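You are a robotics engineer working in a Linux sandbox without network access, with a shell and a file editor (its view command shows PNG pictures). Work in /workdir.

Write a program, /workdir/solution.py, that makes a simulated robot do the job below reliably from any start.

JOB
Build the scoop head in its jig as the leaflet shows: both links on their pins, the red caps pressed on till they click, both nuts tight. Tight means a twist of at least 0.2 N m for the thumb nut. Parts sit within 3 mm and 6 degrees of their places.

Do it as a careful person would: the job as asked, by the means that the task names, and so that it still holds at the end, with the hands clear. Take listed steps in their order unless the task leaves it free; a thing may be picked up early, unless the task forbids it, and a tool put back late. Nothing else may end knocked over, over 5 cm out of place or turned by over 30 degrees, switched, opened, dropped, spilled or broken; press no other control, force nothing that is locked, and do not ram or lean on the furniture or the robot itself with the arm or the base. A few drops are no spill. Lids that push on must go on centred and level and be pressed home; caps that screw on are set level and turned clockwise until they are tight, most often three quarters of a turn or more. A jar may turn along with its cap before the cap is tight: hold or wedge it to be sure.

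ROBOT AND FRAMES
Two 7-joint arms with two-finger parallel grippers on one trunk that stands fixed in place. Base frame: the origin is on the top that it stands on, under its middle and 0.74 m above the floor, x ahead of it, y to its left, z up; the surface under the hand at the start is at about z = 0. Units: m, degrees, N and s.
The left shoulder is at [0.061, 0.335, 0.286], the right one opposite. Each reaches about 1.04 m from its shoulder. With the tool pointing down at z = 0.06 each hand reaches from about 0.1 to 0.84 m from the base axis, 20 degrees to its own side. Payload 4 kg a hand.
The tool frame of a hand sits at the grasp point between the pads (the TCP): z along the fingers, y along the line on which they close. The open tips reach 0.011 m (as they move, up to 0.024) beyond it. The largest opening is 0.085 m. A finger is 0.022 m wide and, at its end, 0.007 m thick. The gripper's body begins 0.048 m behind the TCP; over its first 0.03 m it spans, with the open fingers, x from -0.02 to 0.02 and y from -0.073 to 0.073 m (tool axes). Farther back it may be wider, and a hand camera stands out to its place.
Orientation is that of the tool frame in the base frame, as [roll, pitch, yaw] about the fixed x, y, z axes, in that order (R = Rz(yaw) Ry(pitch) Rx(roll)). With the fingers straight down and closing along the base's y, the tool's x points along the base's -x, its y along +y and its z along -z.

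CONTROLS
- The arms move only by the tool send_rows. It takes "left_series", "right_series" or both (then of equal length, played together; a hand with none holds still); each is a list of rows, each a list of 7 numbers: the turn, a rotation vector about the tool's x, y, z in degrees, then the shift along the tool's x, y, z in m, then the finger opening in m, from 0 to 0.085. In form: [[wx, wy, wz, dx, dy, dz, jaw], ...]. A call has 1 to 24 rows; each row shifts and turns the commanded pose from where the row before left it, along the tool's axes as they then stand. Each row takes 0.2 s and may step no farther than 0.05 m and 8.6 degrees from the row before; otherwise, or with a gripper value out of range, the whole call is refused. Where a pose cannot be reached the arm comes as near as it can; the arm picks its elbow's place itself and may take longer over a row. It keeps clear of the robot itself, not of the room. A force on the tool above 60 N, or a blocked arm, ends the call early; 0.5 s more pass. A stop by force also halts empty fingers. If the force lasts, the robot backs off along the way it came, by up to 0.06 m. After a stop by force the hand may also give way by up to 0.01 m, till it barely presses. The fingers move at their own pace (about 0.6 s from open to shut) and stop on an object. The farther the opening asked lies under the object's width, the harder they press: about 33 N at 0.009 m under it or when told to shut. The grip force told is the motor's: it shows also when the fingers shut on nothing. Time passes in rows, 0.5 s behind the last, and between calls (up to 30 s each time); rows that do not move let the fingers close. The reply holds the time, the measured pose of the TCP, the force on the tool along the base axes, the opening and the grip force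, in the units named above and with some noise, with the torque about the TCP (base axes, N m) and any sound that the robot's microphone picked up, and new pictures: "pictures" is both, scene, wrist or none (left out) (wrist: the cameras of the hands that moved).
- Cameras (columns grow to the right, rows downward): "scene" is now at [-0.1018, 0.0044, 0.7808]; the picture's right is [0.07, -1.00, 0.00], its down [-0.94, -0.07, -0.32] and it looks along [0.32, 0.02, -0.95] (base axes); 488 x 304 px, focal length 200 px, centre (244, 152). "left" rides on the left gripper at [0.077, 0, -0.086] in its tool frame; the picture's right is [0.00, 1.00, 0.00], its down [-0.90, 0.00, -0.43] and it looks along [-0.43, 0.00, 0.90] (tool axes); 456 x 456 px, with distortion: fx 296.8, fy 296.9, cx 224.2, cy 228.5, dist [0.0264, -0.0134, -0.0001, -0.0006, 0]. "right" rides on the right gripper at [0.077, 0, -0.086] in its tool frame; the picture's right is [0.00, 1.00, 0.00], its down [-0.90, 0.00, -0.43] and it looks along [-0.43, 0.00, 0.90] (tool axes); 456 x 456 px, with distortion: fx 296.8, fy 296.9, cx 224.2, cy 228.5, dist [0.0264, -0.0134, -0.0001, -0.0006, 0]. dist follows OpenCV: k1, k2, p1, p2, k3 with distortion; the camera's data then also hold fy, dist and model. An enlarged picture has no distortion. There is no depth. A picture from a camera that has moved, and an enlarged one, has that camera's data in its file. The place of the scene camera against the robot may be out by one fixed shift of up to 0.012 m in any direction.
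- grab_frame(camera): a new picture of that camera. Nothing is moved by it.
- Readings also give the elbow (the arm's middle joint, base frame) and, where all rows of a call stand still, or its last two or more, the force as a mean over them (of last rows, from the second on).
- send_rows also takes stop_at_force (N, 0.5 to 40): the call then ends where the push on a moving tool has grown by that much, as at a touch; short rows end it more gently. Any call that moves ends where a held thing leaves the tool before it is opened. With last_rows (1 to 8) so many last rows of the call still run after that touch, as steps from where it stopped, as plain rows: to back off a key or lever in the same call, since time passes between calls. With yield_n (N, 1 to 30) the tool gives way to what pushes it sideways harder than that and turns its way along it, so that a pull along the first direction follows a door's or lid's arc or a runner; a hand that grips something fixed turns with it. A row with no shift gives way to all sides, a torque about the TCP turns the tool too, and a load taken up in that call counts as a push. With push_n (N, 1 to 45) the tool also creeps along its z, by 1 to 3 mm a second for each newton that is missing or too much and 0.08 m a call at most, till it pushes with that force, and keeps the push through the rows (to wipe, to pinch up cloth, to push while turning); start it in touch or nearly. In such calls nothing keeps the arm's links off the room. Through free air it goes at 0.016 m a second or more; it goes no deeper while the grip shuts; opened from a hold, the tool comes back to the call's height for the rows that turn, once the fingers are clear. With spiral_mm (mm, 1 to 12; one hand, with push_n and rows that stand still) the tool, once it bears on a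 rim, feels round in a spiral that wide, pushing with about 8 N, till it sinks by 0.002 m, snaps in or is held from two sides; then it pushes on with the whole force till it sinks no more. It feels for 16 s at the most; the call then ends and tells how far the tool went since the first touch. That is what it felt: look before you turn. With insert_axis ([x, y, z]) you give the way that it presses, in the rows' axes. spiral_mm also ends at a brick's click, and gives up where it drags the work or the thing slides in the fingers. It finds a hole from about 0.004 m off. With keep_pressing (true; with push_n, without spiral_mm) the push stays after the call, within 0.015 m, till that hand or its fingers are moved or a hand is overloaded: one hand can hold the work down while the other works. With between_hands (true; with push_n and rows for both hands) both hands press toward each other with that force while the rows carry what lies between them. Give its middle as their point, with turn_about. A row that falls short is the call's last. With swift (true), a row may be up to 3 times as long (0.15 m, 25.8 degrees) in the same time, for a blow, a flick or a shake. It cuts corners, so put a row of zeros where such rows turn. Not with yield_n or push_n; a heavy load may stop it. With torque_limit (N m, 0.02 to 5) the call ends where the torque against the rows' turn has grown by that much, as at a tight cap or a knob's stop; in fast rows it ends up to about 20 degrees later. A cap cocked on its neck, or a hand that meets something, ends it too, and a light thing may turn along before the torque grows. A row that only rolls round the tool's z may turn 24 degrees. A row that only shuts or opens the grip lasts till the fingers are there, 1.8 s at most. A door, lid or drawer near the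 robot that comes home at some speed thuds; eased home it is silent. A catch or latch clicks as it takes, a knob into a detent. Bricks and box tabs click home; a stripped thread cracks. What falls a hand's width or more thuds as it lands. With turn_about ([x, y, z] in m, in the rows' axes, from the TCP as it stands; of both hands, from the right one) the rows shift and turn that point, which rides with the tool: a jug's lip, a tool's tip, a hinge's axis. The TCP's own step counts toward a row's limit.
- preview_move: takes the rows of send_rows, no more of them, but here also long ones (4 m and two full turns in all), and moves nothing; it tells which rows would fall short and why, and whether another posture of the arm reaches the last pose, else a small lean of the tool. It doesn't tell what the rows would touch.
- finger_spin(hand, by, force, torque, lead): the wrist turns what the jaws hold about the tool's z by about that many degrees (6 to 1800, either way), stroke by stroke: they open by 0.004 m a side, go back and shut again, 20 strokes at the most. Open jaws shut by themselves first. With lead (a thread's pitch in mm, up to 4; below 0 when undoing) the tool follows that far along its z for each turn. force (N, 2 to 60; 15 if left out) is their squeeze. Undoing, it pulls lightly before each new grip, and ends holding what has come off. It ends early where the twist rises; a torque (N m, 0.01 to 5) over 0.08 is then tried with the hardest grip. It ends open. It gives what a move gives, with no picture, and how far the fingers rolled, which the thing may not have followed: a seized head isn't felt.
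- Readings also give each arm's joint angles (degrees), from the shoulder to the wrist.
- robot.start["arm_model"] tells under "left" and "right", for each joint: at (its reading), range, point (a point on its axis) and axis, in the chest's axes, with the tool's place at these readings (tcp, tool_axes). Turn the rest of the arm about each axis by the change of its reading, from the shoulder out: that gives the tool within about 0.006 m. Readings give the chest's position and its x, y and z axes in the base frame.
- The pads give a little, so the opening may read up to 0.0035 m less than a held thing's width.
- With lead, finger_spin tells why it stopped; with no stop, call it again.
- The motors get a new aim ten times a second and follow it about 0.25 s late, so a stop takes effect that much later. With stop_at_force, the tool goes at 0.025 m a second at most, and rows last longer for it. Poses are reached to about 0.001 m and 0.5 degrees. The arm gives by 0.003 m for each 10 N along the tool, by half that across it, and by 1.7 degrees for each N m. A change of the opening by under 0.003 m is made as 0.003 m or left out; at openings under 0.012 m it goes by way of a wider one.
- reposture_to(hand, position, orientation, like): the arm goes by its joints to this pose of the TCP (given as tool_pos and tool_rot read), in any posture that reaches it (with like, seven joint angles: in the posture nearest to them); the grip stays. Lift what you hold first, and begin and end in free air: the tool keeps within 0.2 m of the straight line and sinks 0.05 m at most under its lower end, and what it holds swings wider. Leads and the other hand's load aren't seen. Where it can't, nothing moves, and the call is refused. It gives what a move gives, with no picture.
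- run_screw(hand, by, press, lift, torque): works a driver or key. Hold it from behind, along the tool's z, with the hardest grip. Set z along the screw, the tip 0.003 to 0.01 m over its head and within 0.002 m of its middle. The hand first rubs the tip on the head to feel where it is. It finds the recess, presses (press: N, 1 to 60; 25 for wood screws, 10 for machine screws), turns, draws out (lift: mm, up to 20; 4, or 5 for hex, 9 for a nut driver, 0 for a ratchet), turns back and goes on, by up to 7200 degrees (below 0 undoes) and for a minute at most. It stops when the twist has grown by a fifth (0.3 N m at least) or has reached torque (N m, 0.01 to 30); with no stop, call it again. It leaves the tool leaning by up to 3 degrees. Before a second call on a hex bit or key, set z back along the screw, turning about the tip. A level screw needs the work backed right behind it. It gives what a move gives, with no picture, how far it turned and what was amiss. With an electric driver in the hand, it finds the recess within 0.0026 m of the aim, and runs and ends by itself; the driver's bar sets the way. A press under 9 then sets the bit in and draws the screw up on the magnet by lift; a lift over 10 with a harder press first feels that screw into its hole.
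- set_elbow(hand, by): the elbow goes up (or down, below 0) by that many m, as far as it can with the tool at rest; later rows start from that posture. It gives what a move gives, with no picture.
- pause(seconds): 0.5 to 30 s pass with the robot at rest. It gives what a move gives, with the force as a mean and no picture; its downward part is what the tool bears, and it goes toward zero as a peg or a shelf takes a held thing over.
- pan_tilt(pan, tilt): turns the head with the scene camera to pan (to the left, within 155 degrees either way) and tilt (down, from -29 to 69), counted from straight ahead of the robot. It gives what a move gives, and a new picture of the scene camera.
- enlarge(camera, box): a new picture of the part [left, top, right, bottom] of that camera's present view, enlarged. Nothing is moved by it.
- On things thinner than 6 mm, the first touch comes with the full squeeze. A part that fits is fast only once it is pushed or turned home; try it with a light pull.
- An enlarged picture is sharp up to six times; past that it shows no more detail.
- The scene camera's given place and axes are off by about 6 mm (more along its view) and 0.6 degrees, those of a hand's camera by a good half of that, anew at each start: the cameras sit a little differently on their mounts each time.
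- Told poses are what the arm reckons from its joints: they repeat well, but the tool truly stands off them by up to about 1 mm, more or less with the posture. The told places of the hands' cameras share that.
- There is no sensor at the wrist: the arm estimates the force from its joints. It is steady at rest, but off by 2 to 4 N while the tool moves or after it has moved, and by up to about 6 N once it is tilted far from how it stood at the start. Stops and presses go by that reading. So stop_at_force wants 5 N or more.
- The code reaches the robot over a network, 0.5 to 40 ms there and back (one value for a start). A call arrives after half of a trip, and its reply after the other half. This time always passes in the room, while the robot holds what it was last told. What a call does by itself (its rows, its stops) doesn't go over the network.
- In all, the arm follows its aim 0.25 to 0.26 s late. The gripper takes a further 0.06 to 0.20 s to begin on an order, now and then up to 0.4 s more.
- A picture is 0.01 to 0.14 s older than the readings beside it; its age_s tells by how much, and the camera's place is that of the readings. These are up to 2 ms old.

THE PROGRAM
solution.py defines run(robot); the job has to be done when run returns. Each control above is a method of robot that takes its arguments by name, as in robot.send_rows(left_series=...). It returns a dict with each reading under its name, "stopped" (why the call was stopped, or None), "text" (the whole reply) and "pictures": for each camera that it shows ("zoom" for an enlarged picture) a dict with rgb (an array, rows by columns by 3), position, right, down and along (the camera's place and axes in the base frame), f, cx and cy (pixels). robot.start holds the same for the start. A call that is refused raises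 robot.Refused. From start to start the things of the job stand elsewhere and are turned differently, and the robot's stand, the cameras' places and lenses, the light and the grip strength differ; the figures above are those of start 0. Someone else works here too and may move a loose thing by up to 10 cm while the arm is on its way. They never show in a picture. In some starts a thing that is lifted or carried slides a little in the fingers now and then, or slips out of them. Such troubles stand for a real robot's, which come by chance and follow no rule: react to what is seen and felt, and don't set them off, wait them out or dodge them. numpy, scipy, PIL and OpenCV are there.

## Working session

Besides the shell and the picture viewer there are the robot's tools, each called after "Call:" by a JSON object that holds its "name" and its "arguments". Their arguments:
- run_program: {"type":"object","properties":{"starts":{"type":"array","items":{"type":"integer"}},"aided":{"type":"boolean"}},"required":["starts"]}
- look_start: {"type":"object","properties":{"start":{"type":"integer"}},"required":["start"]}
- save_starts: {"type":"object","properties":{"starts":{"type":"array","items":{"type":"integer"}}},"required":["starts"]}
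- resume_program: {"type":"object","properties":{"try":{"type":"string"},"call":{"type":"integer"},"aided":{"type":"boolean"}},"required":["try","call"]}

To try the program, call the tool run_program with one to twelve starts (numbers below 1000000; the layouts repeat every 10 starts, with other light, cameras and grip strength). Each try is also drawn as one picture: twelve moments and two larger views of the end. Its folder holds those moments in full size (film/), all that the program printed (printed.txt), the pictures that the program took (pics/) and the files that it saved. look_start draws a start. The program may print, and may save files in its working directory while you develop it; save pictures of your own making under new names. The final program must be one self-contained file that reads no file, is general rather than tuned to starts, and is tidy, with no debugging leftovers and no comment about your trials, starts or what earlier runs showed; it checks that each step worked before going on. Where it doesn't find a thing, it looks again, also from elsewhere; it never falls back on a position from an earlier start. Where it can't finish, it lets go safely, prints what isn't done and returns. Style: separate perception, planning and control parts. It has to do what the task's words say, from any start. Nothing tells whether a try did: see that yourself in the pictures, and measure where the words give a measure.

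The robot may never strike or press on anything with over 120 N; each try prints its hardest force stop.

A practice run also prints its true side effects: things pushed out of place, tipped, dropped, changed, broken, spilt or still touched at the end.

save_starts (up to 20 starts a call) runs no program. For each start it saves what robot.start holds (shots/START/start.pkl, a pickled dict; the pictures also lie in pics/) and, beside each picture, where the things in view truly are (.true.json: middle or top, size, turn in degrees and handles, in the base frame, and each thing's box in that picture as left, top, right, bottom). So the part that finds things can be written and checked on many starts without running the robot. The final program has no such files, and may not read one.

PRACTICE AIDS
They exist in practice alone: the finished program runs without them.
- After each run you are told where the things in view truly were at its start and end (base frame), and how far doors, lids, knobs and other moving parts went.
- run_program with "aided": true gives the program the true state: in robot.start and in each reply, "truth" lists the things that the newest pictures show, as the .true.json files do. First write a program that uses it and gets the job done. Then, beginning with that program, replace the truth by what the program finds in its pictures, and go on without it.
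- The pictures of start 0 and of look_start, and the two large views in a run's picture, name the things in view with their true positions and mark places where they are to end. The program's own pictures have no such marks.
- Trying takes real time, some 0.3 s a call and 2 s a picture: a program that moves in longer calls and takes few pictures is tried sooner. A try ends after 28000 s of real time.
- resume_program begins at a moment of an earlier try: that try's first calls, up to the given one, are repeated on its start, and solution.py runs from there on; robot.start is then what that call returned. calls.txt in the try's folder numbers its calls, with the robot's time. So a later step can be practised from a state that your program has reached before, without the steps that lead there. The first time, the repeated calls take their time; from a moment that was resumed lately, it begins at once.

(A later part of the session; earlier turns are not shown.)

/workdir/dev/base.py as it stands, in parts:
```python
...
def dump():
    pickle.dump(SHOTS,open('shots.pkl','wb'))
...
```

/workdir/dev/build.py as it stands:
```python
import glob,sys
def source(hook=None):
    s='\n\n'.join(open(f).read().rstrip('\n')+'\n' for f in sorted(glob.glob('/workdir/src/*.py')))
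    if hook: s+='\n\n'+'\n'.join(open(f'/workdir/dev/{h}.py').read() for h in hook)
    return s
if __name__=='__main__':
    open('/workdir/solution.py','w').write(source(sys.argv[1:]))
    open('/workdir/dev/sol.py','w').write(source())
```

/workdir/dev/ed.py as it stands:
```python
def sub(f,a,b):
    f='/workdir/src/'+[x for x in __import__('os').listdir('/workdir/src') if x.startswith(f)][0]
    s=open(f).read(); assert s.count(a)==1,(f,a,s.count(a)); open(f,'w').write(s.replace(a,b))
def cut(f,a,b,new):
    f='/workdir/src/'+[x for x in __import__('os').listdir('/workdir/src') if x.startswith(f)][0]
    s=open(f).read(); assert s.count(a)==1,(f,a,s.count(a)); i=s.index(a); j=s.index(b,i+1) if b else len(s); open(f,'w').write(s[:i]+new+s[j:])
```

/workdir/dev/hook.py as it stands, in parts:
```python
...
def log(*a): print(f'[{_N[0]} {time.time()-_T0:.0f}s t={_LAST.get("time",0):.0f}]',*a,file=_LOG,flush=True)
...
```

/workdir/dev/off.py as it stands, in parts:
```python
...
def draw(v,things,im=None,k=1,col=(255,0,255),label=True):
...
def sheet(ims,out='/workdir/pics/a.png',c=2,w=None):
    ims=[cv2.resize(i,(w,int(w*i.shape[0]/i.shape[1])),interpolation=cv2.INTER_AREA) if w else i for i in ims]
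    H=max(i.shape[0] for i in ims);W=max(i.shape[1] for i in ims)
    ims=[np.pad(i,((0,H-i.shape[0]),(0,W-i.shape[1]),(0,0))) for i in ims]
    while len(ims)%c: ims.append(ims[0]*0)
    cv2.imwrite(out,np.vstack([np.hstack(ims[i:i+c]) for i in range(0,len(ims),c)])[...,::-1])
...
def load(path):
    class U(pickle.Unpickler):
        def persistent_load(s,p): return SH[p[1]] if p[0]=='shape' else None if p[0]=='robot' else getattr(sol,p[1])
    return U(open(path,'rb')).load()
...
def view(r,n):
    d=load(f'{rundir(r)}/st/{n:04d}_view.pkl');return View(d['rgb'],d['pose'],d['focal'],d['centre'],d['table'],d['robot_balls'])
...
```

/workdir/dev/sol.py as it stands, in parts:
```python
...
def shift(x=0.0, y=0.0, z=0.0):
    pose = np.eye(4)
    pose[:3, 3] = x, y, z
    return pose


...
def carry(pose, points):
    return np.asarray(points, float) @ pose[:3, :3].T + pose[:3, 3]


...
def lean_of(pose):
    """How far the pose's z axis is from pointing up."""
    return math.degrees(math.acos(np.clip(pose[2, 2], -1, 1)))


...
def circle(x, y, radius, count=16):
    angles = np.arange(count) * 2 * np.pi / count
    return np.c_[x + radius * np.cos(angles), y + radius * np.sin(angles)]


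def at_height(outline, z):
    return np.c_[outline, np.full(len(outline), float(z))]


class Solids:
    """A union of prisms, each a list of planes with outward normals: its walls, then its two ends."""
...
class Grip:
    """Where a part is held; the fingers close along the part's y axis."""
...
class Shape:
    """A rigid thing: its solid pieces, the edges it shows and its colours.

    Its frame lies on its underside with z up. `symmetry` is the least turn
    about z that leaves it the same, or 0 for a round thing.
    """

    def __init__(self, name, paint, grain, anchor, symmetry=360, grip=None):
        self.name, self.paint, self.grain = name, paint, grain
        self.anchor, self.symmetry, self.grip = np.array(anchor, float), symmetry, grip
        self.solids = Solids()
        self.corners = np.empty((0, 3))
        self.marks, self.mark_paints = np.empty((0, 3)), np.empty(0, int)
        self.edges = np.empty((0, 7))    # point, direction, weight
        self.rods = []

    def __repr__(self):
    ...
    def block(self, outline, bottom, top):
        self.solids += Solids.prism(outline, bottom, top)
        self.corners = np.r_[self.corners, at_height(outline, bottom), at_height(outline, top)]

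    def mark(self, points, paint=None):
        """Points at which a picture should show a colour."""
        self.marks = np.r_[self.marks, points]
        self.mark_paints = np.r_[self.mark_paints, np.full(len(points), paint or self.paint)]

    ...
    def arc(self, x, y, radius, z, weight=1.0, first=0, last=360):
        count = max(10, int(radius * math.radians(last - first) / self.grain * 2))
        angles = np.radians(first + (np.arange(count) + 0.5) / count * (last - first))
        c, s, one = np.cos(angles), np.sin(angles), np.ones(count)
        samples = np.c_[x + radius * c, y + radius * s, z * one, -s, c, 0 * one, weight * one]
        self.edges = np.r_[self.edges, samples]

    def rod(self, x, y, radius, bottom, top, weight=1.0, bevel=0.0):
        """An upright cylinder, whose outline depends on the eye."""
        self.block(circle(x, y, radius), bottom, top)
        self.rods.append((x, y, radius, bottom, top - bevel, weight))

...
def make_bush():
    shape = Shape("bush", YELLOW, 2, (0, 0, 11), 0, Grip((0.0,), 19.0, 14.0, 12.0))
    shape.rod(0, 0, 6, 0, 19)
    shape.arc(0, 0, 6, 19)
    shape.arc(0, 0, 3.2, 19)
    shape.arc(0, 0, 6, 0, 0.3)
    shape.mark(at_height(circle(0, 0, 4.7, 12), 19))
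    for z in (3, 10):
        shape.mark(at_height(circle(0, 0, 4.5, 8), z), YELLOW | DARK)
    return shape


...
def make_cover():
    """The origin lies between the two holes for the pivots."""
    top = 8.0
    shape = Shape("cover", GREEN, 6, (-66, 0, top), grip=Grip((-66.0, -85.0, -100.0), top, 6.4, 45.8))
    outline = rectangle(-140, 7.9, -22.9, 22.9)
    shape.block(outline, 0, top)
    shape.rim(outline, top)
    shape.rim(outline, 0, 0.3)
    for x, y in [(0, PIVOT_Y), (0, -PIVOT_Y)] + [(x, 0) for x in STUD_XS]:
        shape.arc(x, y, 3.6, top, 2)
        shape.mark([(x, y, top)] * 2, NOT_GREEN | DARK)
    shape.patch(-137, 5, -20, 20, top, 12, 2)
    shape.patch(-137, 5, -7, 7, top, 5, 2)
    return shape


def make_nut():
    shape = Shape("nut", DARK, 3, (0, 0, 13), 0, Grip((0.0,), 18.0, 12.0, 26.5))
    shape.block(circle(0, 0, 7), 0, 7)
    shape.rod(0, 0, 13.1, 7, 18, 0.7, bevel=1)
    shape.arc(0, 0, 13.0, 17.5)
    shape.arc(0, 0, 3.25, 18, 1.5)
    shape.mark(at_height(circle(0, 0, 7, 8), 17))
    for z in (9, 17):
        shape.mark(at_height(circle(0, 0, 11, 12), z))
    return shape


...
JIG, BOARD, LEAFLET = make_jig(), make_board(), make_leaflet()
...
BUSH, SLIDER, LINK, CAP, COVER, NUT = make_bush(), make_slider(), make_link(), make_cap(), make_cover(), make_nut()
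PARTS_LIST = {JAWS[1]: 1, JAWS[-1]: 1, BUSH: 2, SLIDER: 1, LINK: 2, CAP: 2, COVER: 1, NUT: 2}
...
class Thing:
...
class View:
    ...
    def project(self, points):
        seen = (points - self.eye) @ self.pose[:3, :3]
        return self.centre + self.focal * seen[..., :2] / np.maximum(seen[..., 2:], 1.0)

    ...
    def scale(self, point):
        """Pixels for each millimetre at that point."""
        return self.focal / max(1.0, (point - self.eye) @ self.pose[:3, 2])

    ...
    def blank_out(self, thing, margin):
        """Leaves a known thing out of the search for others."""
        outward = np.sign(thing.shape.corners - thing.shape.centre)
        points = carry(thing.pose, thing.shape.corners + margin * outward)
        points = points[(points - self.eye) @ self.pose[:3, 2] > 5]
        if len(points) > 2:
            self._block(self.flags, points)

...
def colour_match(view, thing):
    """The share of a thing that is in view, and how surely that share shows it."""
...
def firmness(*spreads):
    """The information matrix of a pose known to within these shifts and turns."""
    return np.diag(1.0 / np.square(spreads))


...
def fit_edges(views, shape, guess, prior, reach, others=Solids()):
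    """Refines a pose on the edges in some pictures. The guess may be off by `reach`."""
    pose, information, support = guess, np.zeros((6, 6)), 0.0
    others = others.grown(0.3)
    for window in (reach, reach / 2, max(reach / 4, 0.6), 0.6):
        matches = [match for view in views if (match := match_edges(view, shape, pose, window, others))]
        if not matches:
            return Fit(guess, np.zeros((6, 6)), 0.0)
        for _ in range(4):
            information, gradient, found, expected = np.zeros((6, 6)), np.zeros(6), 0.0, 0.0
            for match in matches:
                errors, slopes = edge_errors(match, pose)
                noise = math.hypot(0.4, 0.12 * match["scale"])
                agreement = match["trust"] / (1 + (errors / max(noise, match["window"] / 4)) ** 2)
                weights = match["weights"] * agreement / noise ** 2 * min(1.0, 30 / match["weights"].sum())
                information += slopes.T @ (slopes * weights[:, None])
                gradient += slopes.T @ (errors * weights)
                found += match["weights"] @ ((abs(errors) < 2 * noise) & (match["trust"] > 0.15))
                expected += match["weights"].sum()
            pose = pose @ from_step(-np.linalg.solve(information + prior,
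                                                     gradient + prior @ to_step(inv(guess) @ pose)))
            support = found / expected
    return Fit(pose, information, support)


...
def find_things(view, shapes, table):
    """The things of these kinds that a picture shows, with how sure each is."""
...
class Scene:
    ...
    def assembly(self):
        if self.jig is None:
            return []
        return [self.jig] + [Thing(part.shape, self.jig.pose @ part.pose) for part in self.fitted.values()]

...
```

View /workdir/pics/a.png

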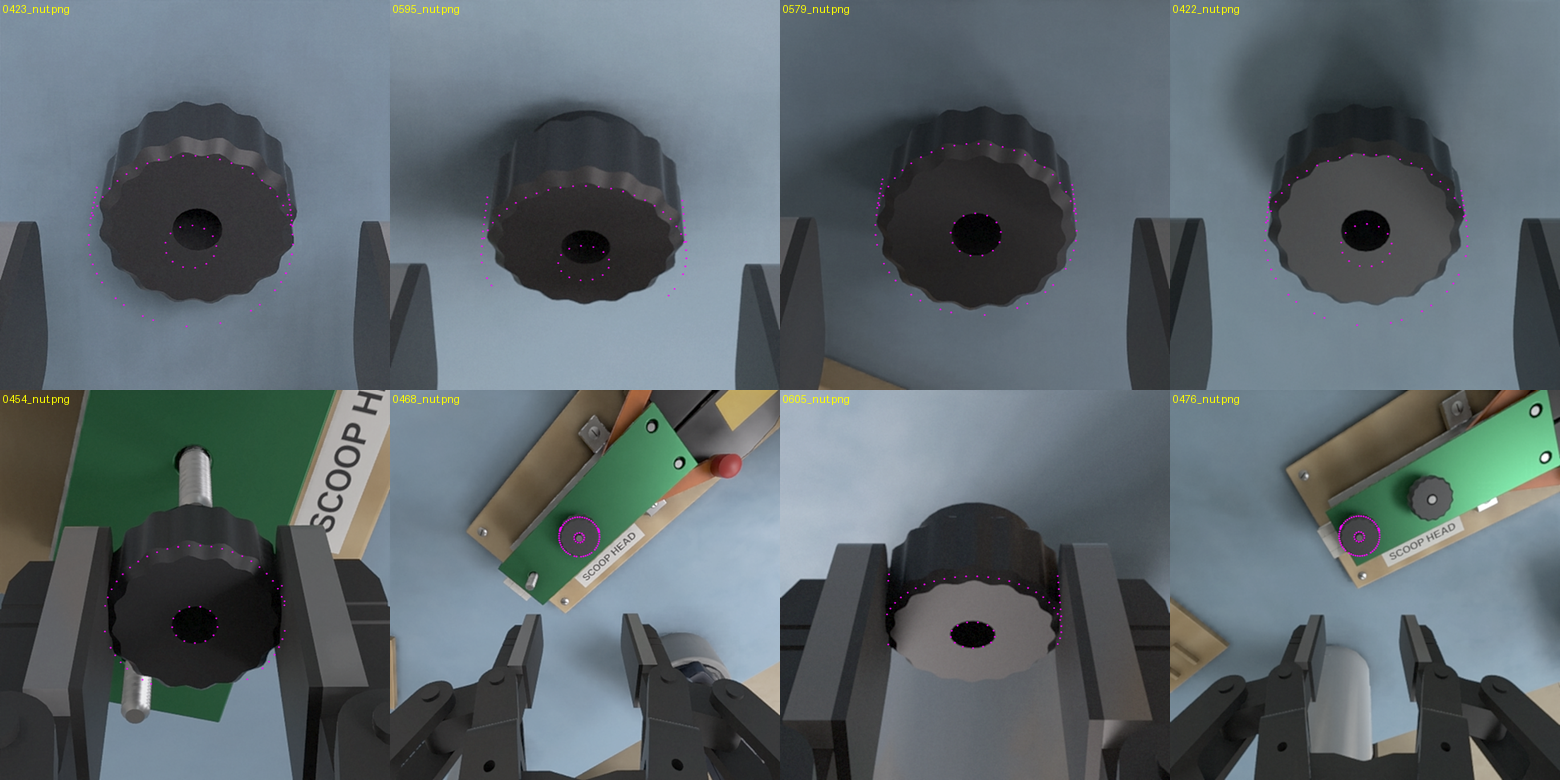

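```bash
cd /workdir/dev; cat > _e.py <<'E'
from ed import *
sub('20','''    about z that leaves it the same, or 0 for a round thing.
    """

    def __init__(self, name, paint, grain, anchor, symmetry=360, grip=None):
        self.name, self.paint, self.grain = name, paint, grain''','''    about z that leaves it the same, or 0 for a round thing.
    """

    def __init__(self, name, paint, grain, anchor, symmetry=360, grip=None):
        self.name, self.paint, self.grain, self.roughness = name, paint, grain, 0.12''')
sub('30','math.hypot(0.4, 0.12 * match["scale"])','math.hypot(0.4, shape.roughness * match["scale"])')
sub('20','''        shape.mark([(x, y, top)] * 2, NOT_GREEN | DARK)
''','')
E
python3 _e.py; cd ..; python3 dev/build.py; cd dev; cat > _t.py <<'E'
from off import *
D=[]
for d in sorted(glob.glob('/workdir/runs/024_*'))+glob.glob('/workdir/runs/023_start20'):
    r=os.path.basename(d)
    for f in sorted(glob.glob(d+'/st/*_fit_nut.pkl')):
        ns,shape,guess,prior,reach,oth,pose=load(f)
        if reach==3: continue
        vs=[view(r,n) for n in ns]
        if len(ns)==2:
            c=carry(guess,shape.centre)-vs[0].eye
            guess=max([fit_edges(vs,shape,shift(*c*(l-guess[2,3])/c[2])@guess,prior,2.5,Solids(oth)) for l in(0,8)],key=lambda f:f.support).pose
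        else: guess=pose
        D.append((vs,guess,prior,Solids(oth)))
def mk(rt,rs,zs,zb,rb,rough,wt=1):
    shape = Shape("nut", DARK, 3, (0, 0, 13), 0, Grip((0.0,), 18.0, 12.0, 26.5)); shape.roughness=rough
    shape.rod(0,0,rb,0,zb,.5); shape.arc(0,0,rb,0,.3)
    shape.block(circle(0,0,rt),zs,18)
    shape.rod(0, 0, rs, zb, zs, 0.7)
    shape.arc(0, 0, rt, 18,wt); shape.arc(0,0,rs,zb,.7)
    shape.arc(0, 0, 3.25, 18, 2)
    return shape
def ev(*a):
    s=mk(*a);F=[fit_edges(vs,s,g,p,1.5,o) for vs,g,p,o in D]
    S=[fit_edges(vs[-1:],s,f.pose,firmness(.1,.1,.1,.01,.01,.01),.6,o).support for f,(vs,g,p,o) in zip(F,D)]
    print(a,np.percentile(S,[0,25,50,100]).round(2).tolist(),'z',np.round(np.mean([(f.pose[2,3]+4)%8-4 for f,d in zip(F,D) if len(d[0])==2]),2))
for a in [(12,12.8,17,7,9,.3),(11.7,12.8,17,7,9,.3),(12.3,12.8,17,7,9,.3),(12,12.5,17,7,9,.3),(12,13.1,17,7,9,.3),(12,12.8,17,6,9,.3),(12,12.8,17,8,9,.3),(12,12.8,17,7,8,.3),(12,12.8,17,7,10,.3),(12,12.8,17,7,9,.25)]: ev(*a)
E
python3 _t.py
```

```text
(12, 12.8, 17, 7, 9, 0.3) [0.78, 0.85, 0.87, 0.95] z -0.13
(11.7, 12.8, 17, 7, 9, 0.3) [0.82, 0.88, 0.93, 0.98] z 0.07
(12.3, 12.8, 17, 7, 9, 0.3) [0.73, 0.77, 0.78, 0.94] z -0.19
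(12, 12.5, 17, 7, 9, 0.3) [0.73, 0.77, 0.79, 0.92] z -0.01
(12, 13.1, 17, 7, 9, 0.3) [0.85, 0.87, 0.89, 0.96] z -0.37
(12, 12.8, 17, 6, 9, 0.3) [0.84, 0.88, 0.91, 0.97] z -0.27
(12, 12.8, 17, 8, 9, 0.3) [0.73, 0.78, 0.79, 0.93] z -0.07
(12, 12.8, 17, 7, 8, 0.3) [0.78, 0.84, 0.86, 0.95] z -0.13
(12, 12.8, 17, 7, 10, 0.3) [0.78, 0.84, 0.86, 0.95] z -0.13
(12, 12.8, 17, 7, 9, 0.25) [0.72, 0.77, 0.81, 0.93] z -0.11
```

```bash
cd /workdir/dev; sed -i '$d' _t.py; cat >> _t.py <<'E'
for a in [(11.7,13,17,6,9,.3),(11.5,13,17,6,9,.3),(11.7,13,17,6.5,9,.3),(11.7,13,17,5.5,9,.3),(11.7,13,17,6,9,.25),(11.7,13,17,6,9,.2)]: ev(*a)
s=mk(11.7,13,17,6,9,.25)
sheet([draw(vs[-1],[Thing(s,fit_edges(vs,s,g,p,1.5,o).pose)],label=False) for vs,g,p,o in D if abs(lean_of(vs[-1].pose)-150)>8][:4],c=4,w=380)
E
python3 _t.py
```

```text
(11.7, 13, 17, 6, 9, 0.3) [0.84, 0.92, 0.96, 1.0] z -0.22
(11.5, 13, 17, 6, 9, 0.3) [0.84, 0.91, 0.96, 1.0] z -0.12
(11.7, 13, 17, 6.5, 9, 0.3) [0.84, 0.92, 0.95, 1.0] z -0.15
(11.7, 13, 17, 5.5, 9, 0.3) [0.84, 0.92, 0.95, 1.0] z -0.28
(11.7, 13, 17, 6, 9, 0.25) [0.83, 0.91, 0.94, 0.99] z -0.22
(11.7, 13, 17, 6, 9, 0.2) [0.78, 0.86, 0.88, 0.96] z -0.24
```

View /workdir/pics/a.png

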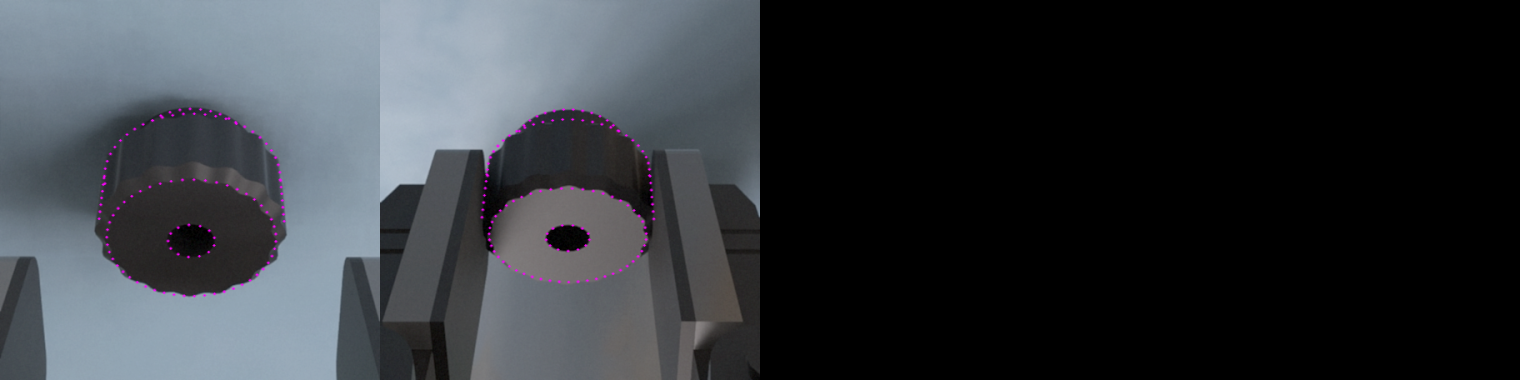

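```bash
cd /workdir/dev; cat > _e.py <<'E'
from ed import *
cut('20','''    shape.block(circle(0, 0, 7), 0, 7)
    shape.rod(0, 0, 13.1''','''    shape.mark(at_height(circle(0, 0, 7, 8), 17))''','''    shape.roughness = 0.25
    shape.rod(0, 0, 9, 0, 6, 0.5)
    shape.rod(0, 0, 13, 6, 17, 0.7)
    shape.block(circle(0, 0, 11.7), 17, 18)
    for radius, z, weight in ((11.7, 18, 1), (3.25, 18, 2), (13, 6, 0.7), (9, 0, 0.3), (3.25, 0, 2)):
        shape.arc(0, 0, radius, z, weight)
''')
sub('20','''    shape.arc(0, 0, 3.2, 19)
''','''    shape.arc(0, 0, 3.2, 19)
    shape.arc(0, 0, 3.2, 0)
''')
E
python3 _e.py; cd ..; python3 dev/build.py; cd dev; cat > fp.py <<'E'
"""all detections of small parts in the saved wide views"""
import os; os.environ['OMP_NUM_THREADS']='1'
from off import *
import re
from multiprocessing import Pool
def one(d):
    r=os.path.basename(d);out=[]
    jobs=sorted(glob.glob(d+'/st/*_job_*.pkl'))
    for l in open(d+'/log.txt'):
        if ' update ' not in l: continue
        n=int(l[1:].split()[0])
        if not os.path.exists(f'{d}/st/{n:04d}_view.pkl'): continue
        v=view(r,n); sc=load(([j for j in jobs if int(os.path.basename(j)[:4])>=n]+jobs[-1:])[0]).scene
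        v.blank_out(sc.leaflet,10)
        for t in sc.assembly(): v.blank_out(t,3)
        for t,s in find_things(v,[BOARD,COVER,*(x for x in PARTS_LIST if x is not COVER)],sc.table):
            u=v.project(t.centre).astype(int);h=int(max(30,t.shape.radius*1.2)*v.scale(t.centre))+1
            im=np.pad(v.rgb,((h,h),(h,h),(0,0)));im=im[max(u[1],0):u[1]+2*h,max(u[0],0):u[0]+2*h]
            im=cv2.resize((255*(im/255.)**.7).astype(np.uint8),(80,80)) if im.size else np.zeros((80,80,3),np.uint8)
            f=fit_edges([v],t.shape,t.pose,firmness(.1,.1,.1,.01,.01,.01),.6)
            out.append((r,n,t.shape.name,t.centre,s,f.support,colour_match(v,t),v.scale(t.centre),im))
    return out
if __name__=='__main__':
    with Pool(2) as p: R=sum(p.map(one,sorted(sum([glob.glob(f'/workdir/runs/{a}*') for a in sys.argv[1:]],[]))),[])
    pickle.dump(R,open('/workdir/dev/fp.pkl','wb')); print(len(R))
E
time python3 fp.py 024; cat > fp2.py <<'E'
from off import *
R=pickle.load(open('/workdir/dev/fp.pkl','rb'));ims=[]
for name in sys.argv[2:]:
    L=sorted([x for x in R if x[2]==name],key=lambda x:x[4]);print(name,len(L))
    L=L[:int(sys.argv[1])]
    for x in L:
        im=np.pad(x[8],((0,22),(0,0),(0,0)));cv2.putText(im,f'{x[5]:.2f} {x[6][1]:.2f} {x[6][0]:.1f}',(0,89),0,.3,(255,255,0),1);cv2.putText(im,f'{x[0][-2:]}:{x[1]} x{x[7]:.1f}',(0,99),0,.3,(255,255,255),1);ims.append(im)
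    while len(ims)%20: ims.append(ims[0]*0)
sheet(ims,c=20)
E
python3 fp2.py 40 nut bush cap slider
```

```text
642
nut 105
bush 69
cap 73
slider 28
real	0m21.345s
user	0m37.985s
sys	0m1.008s
```

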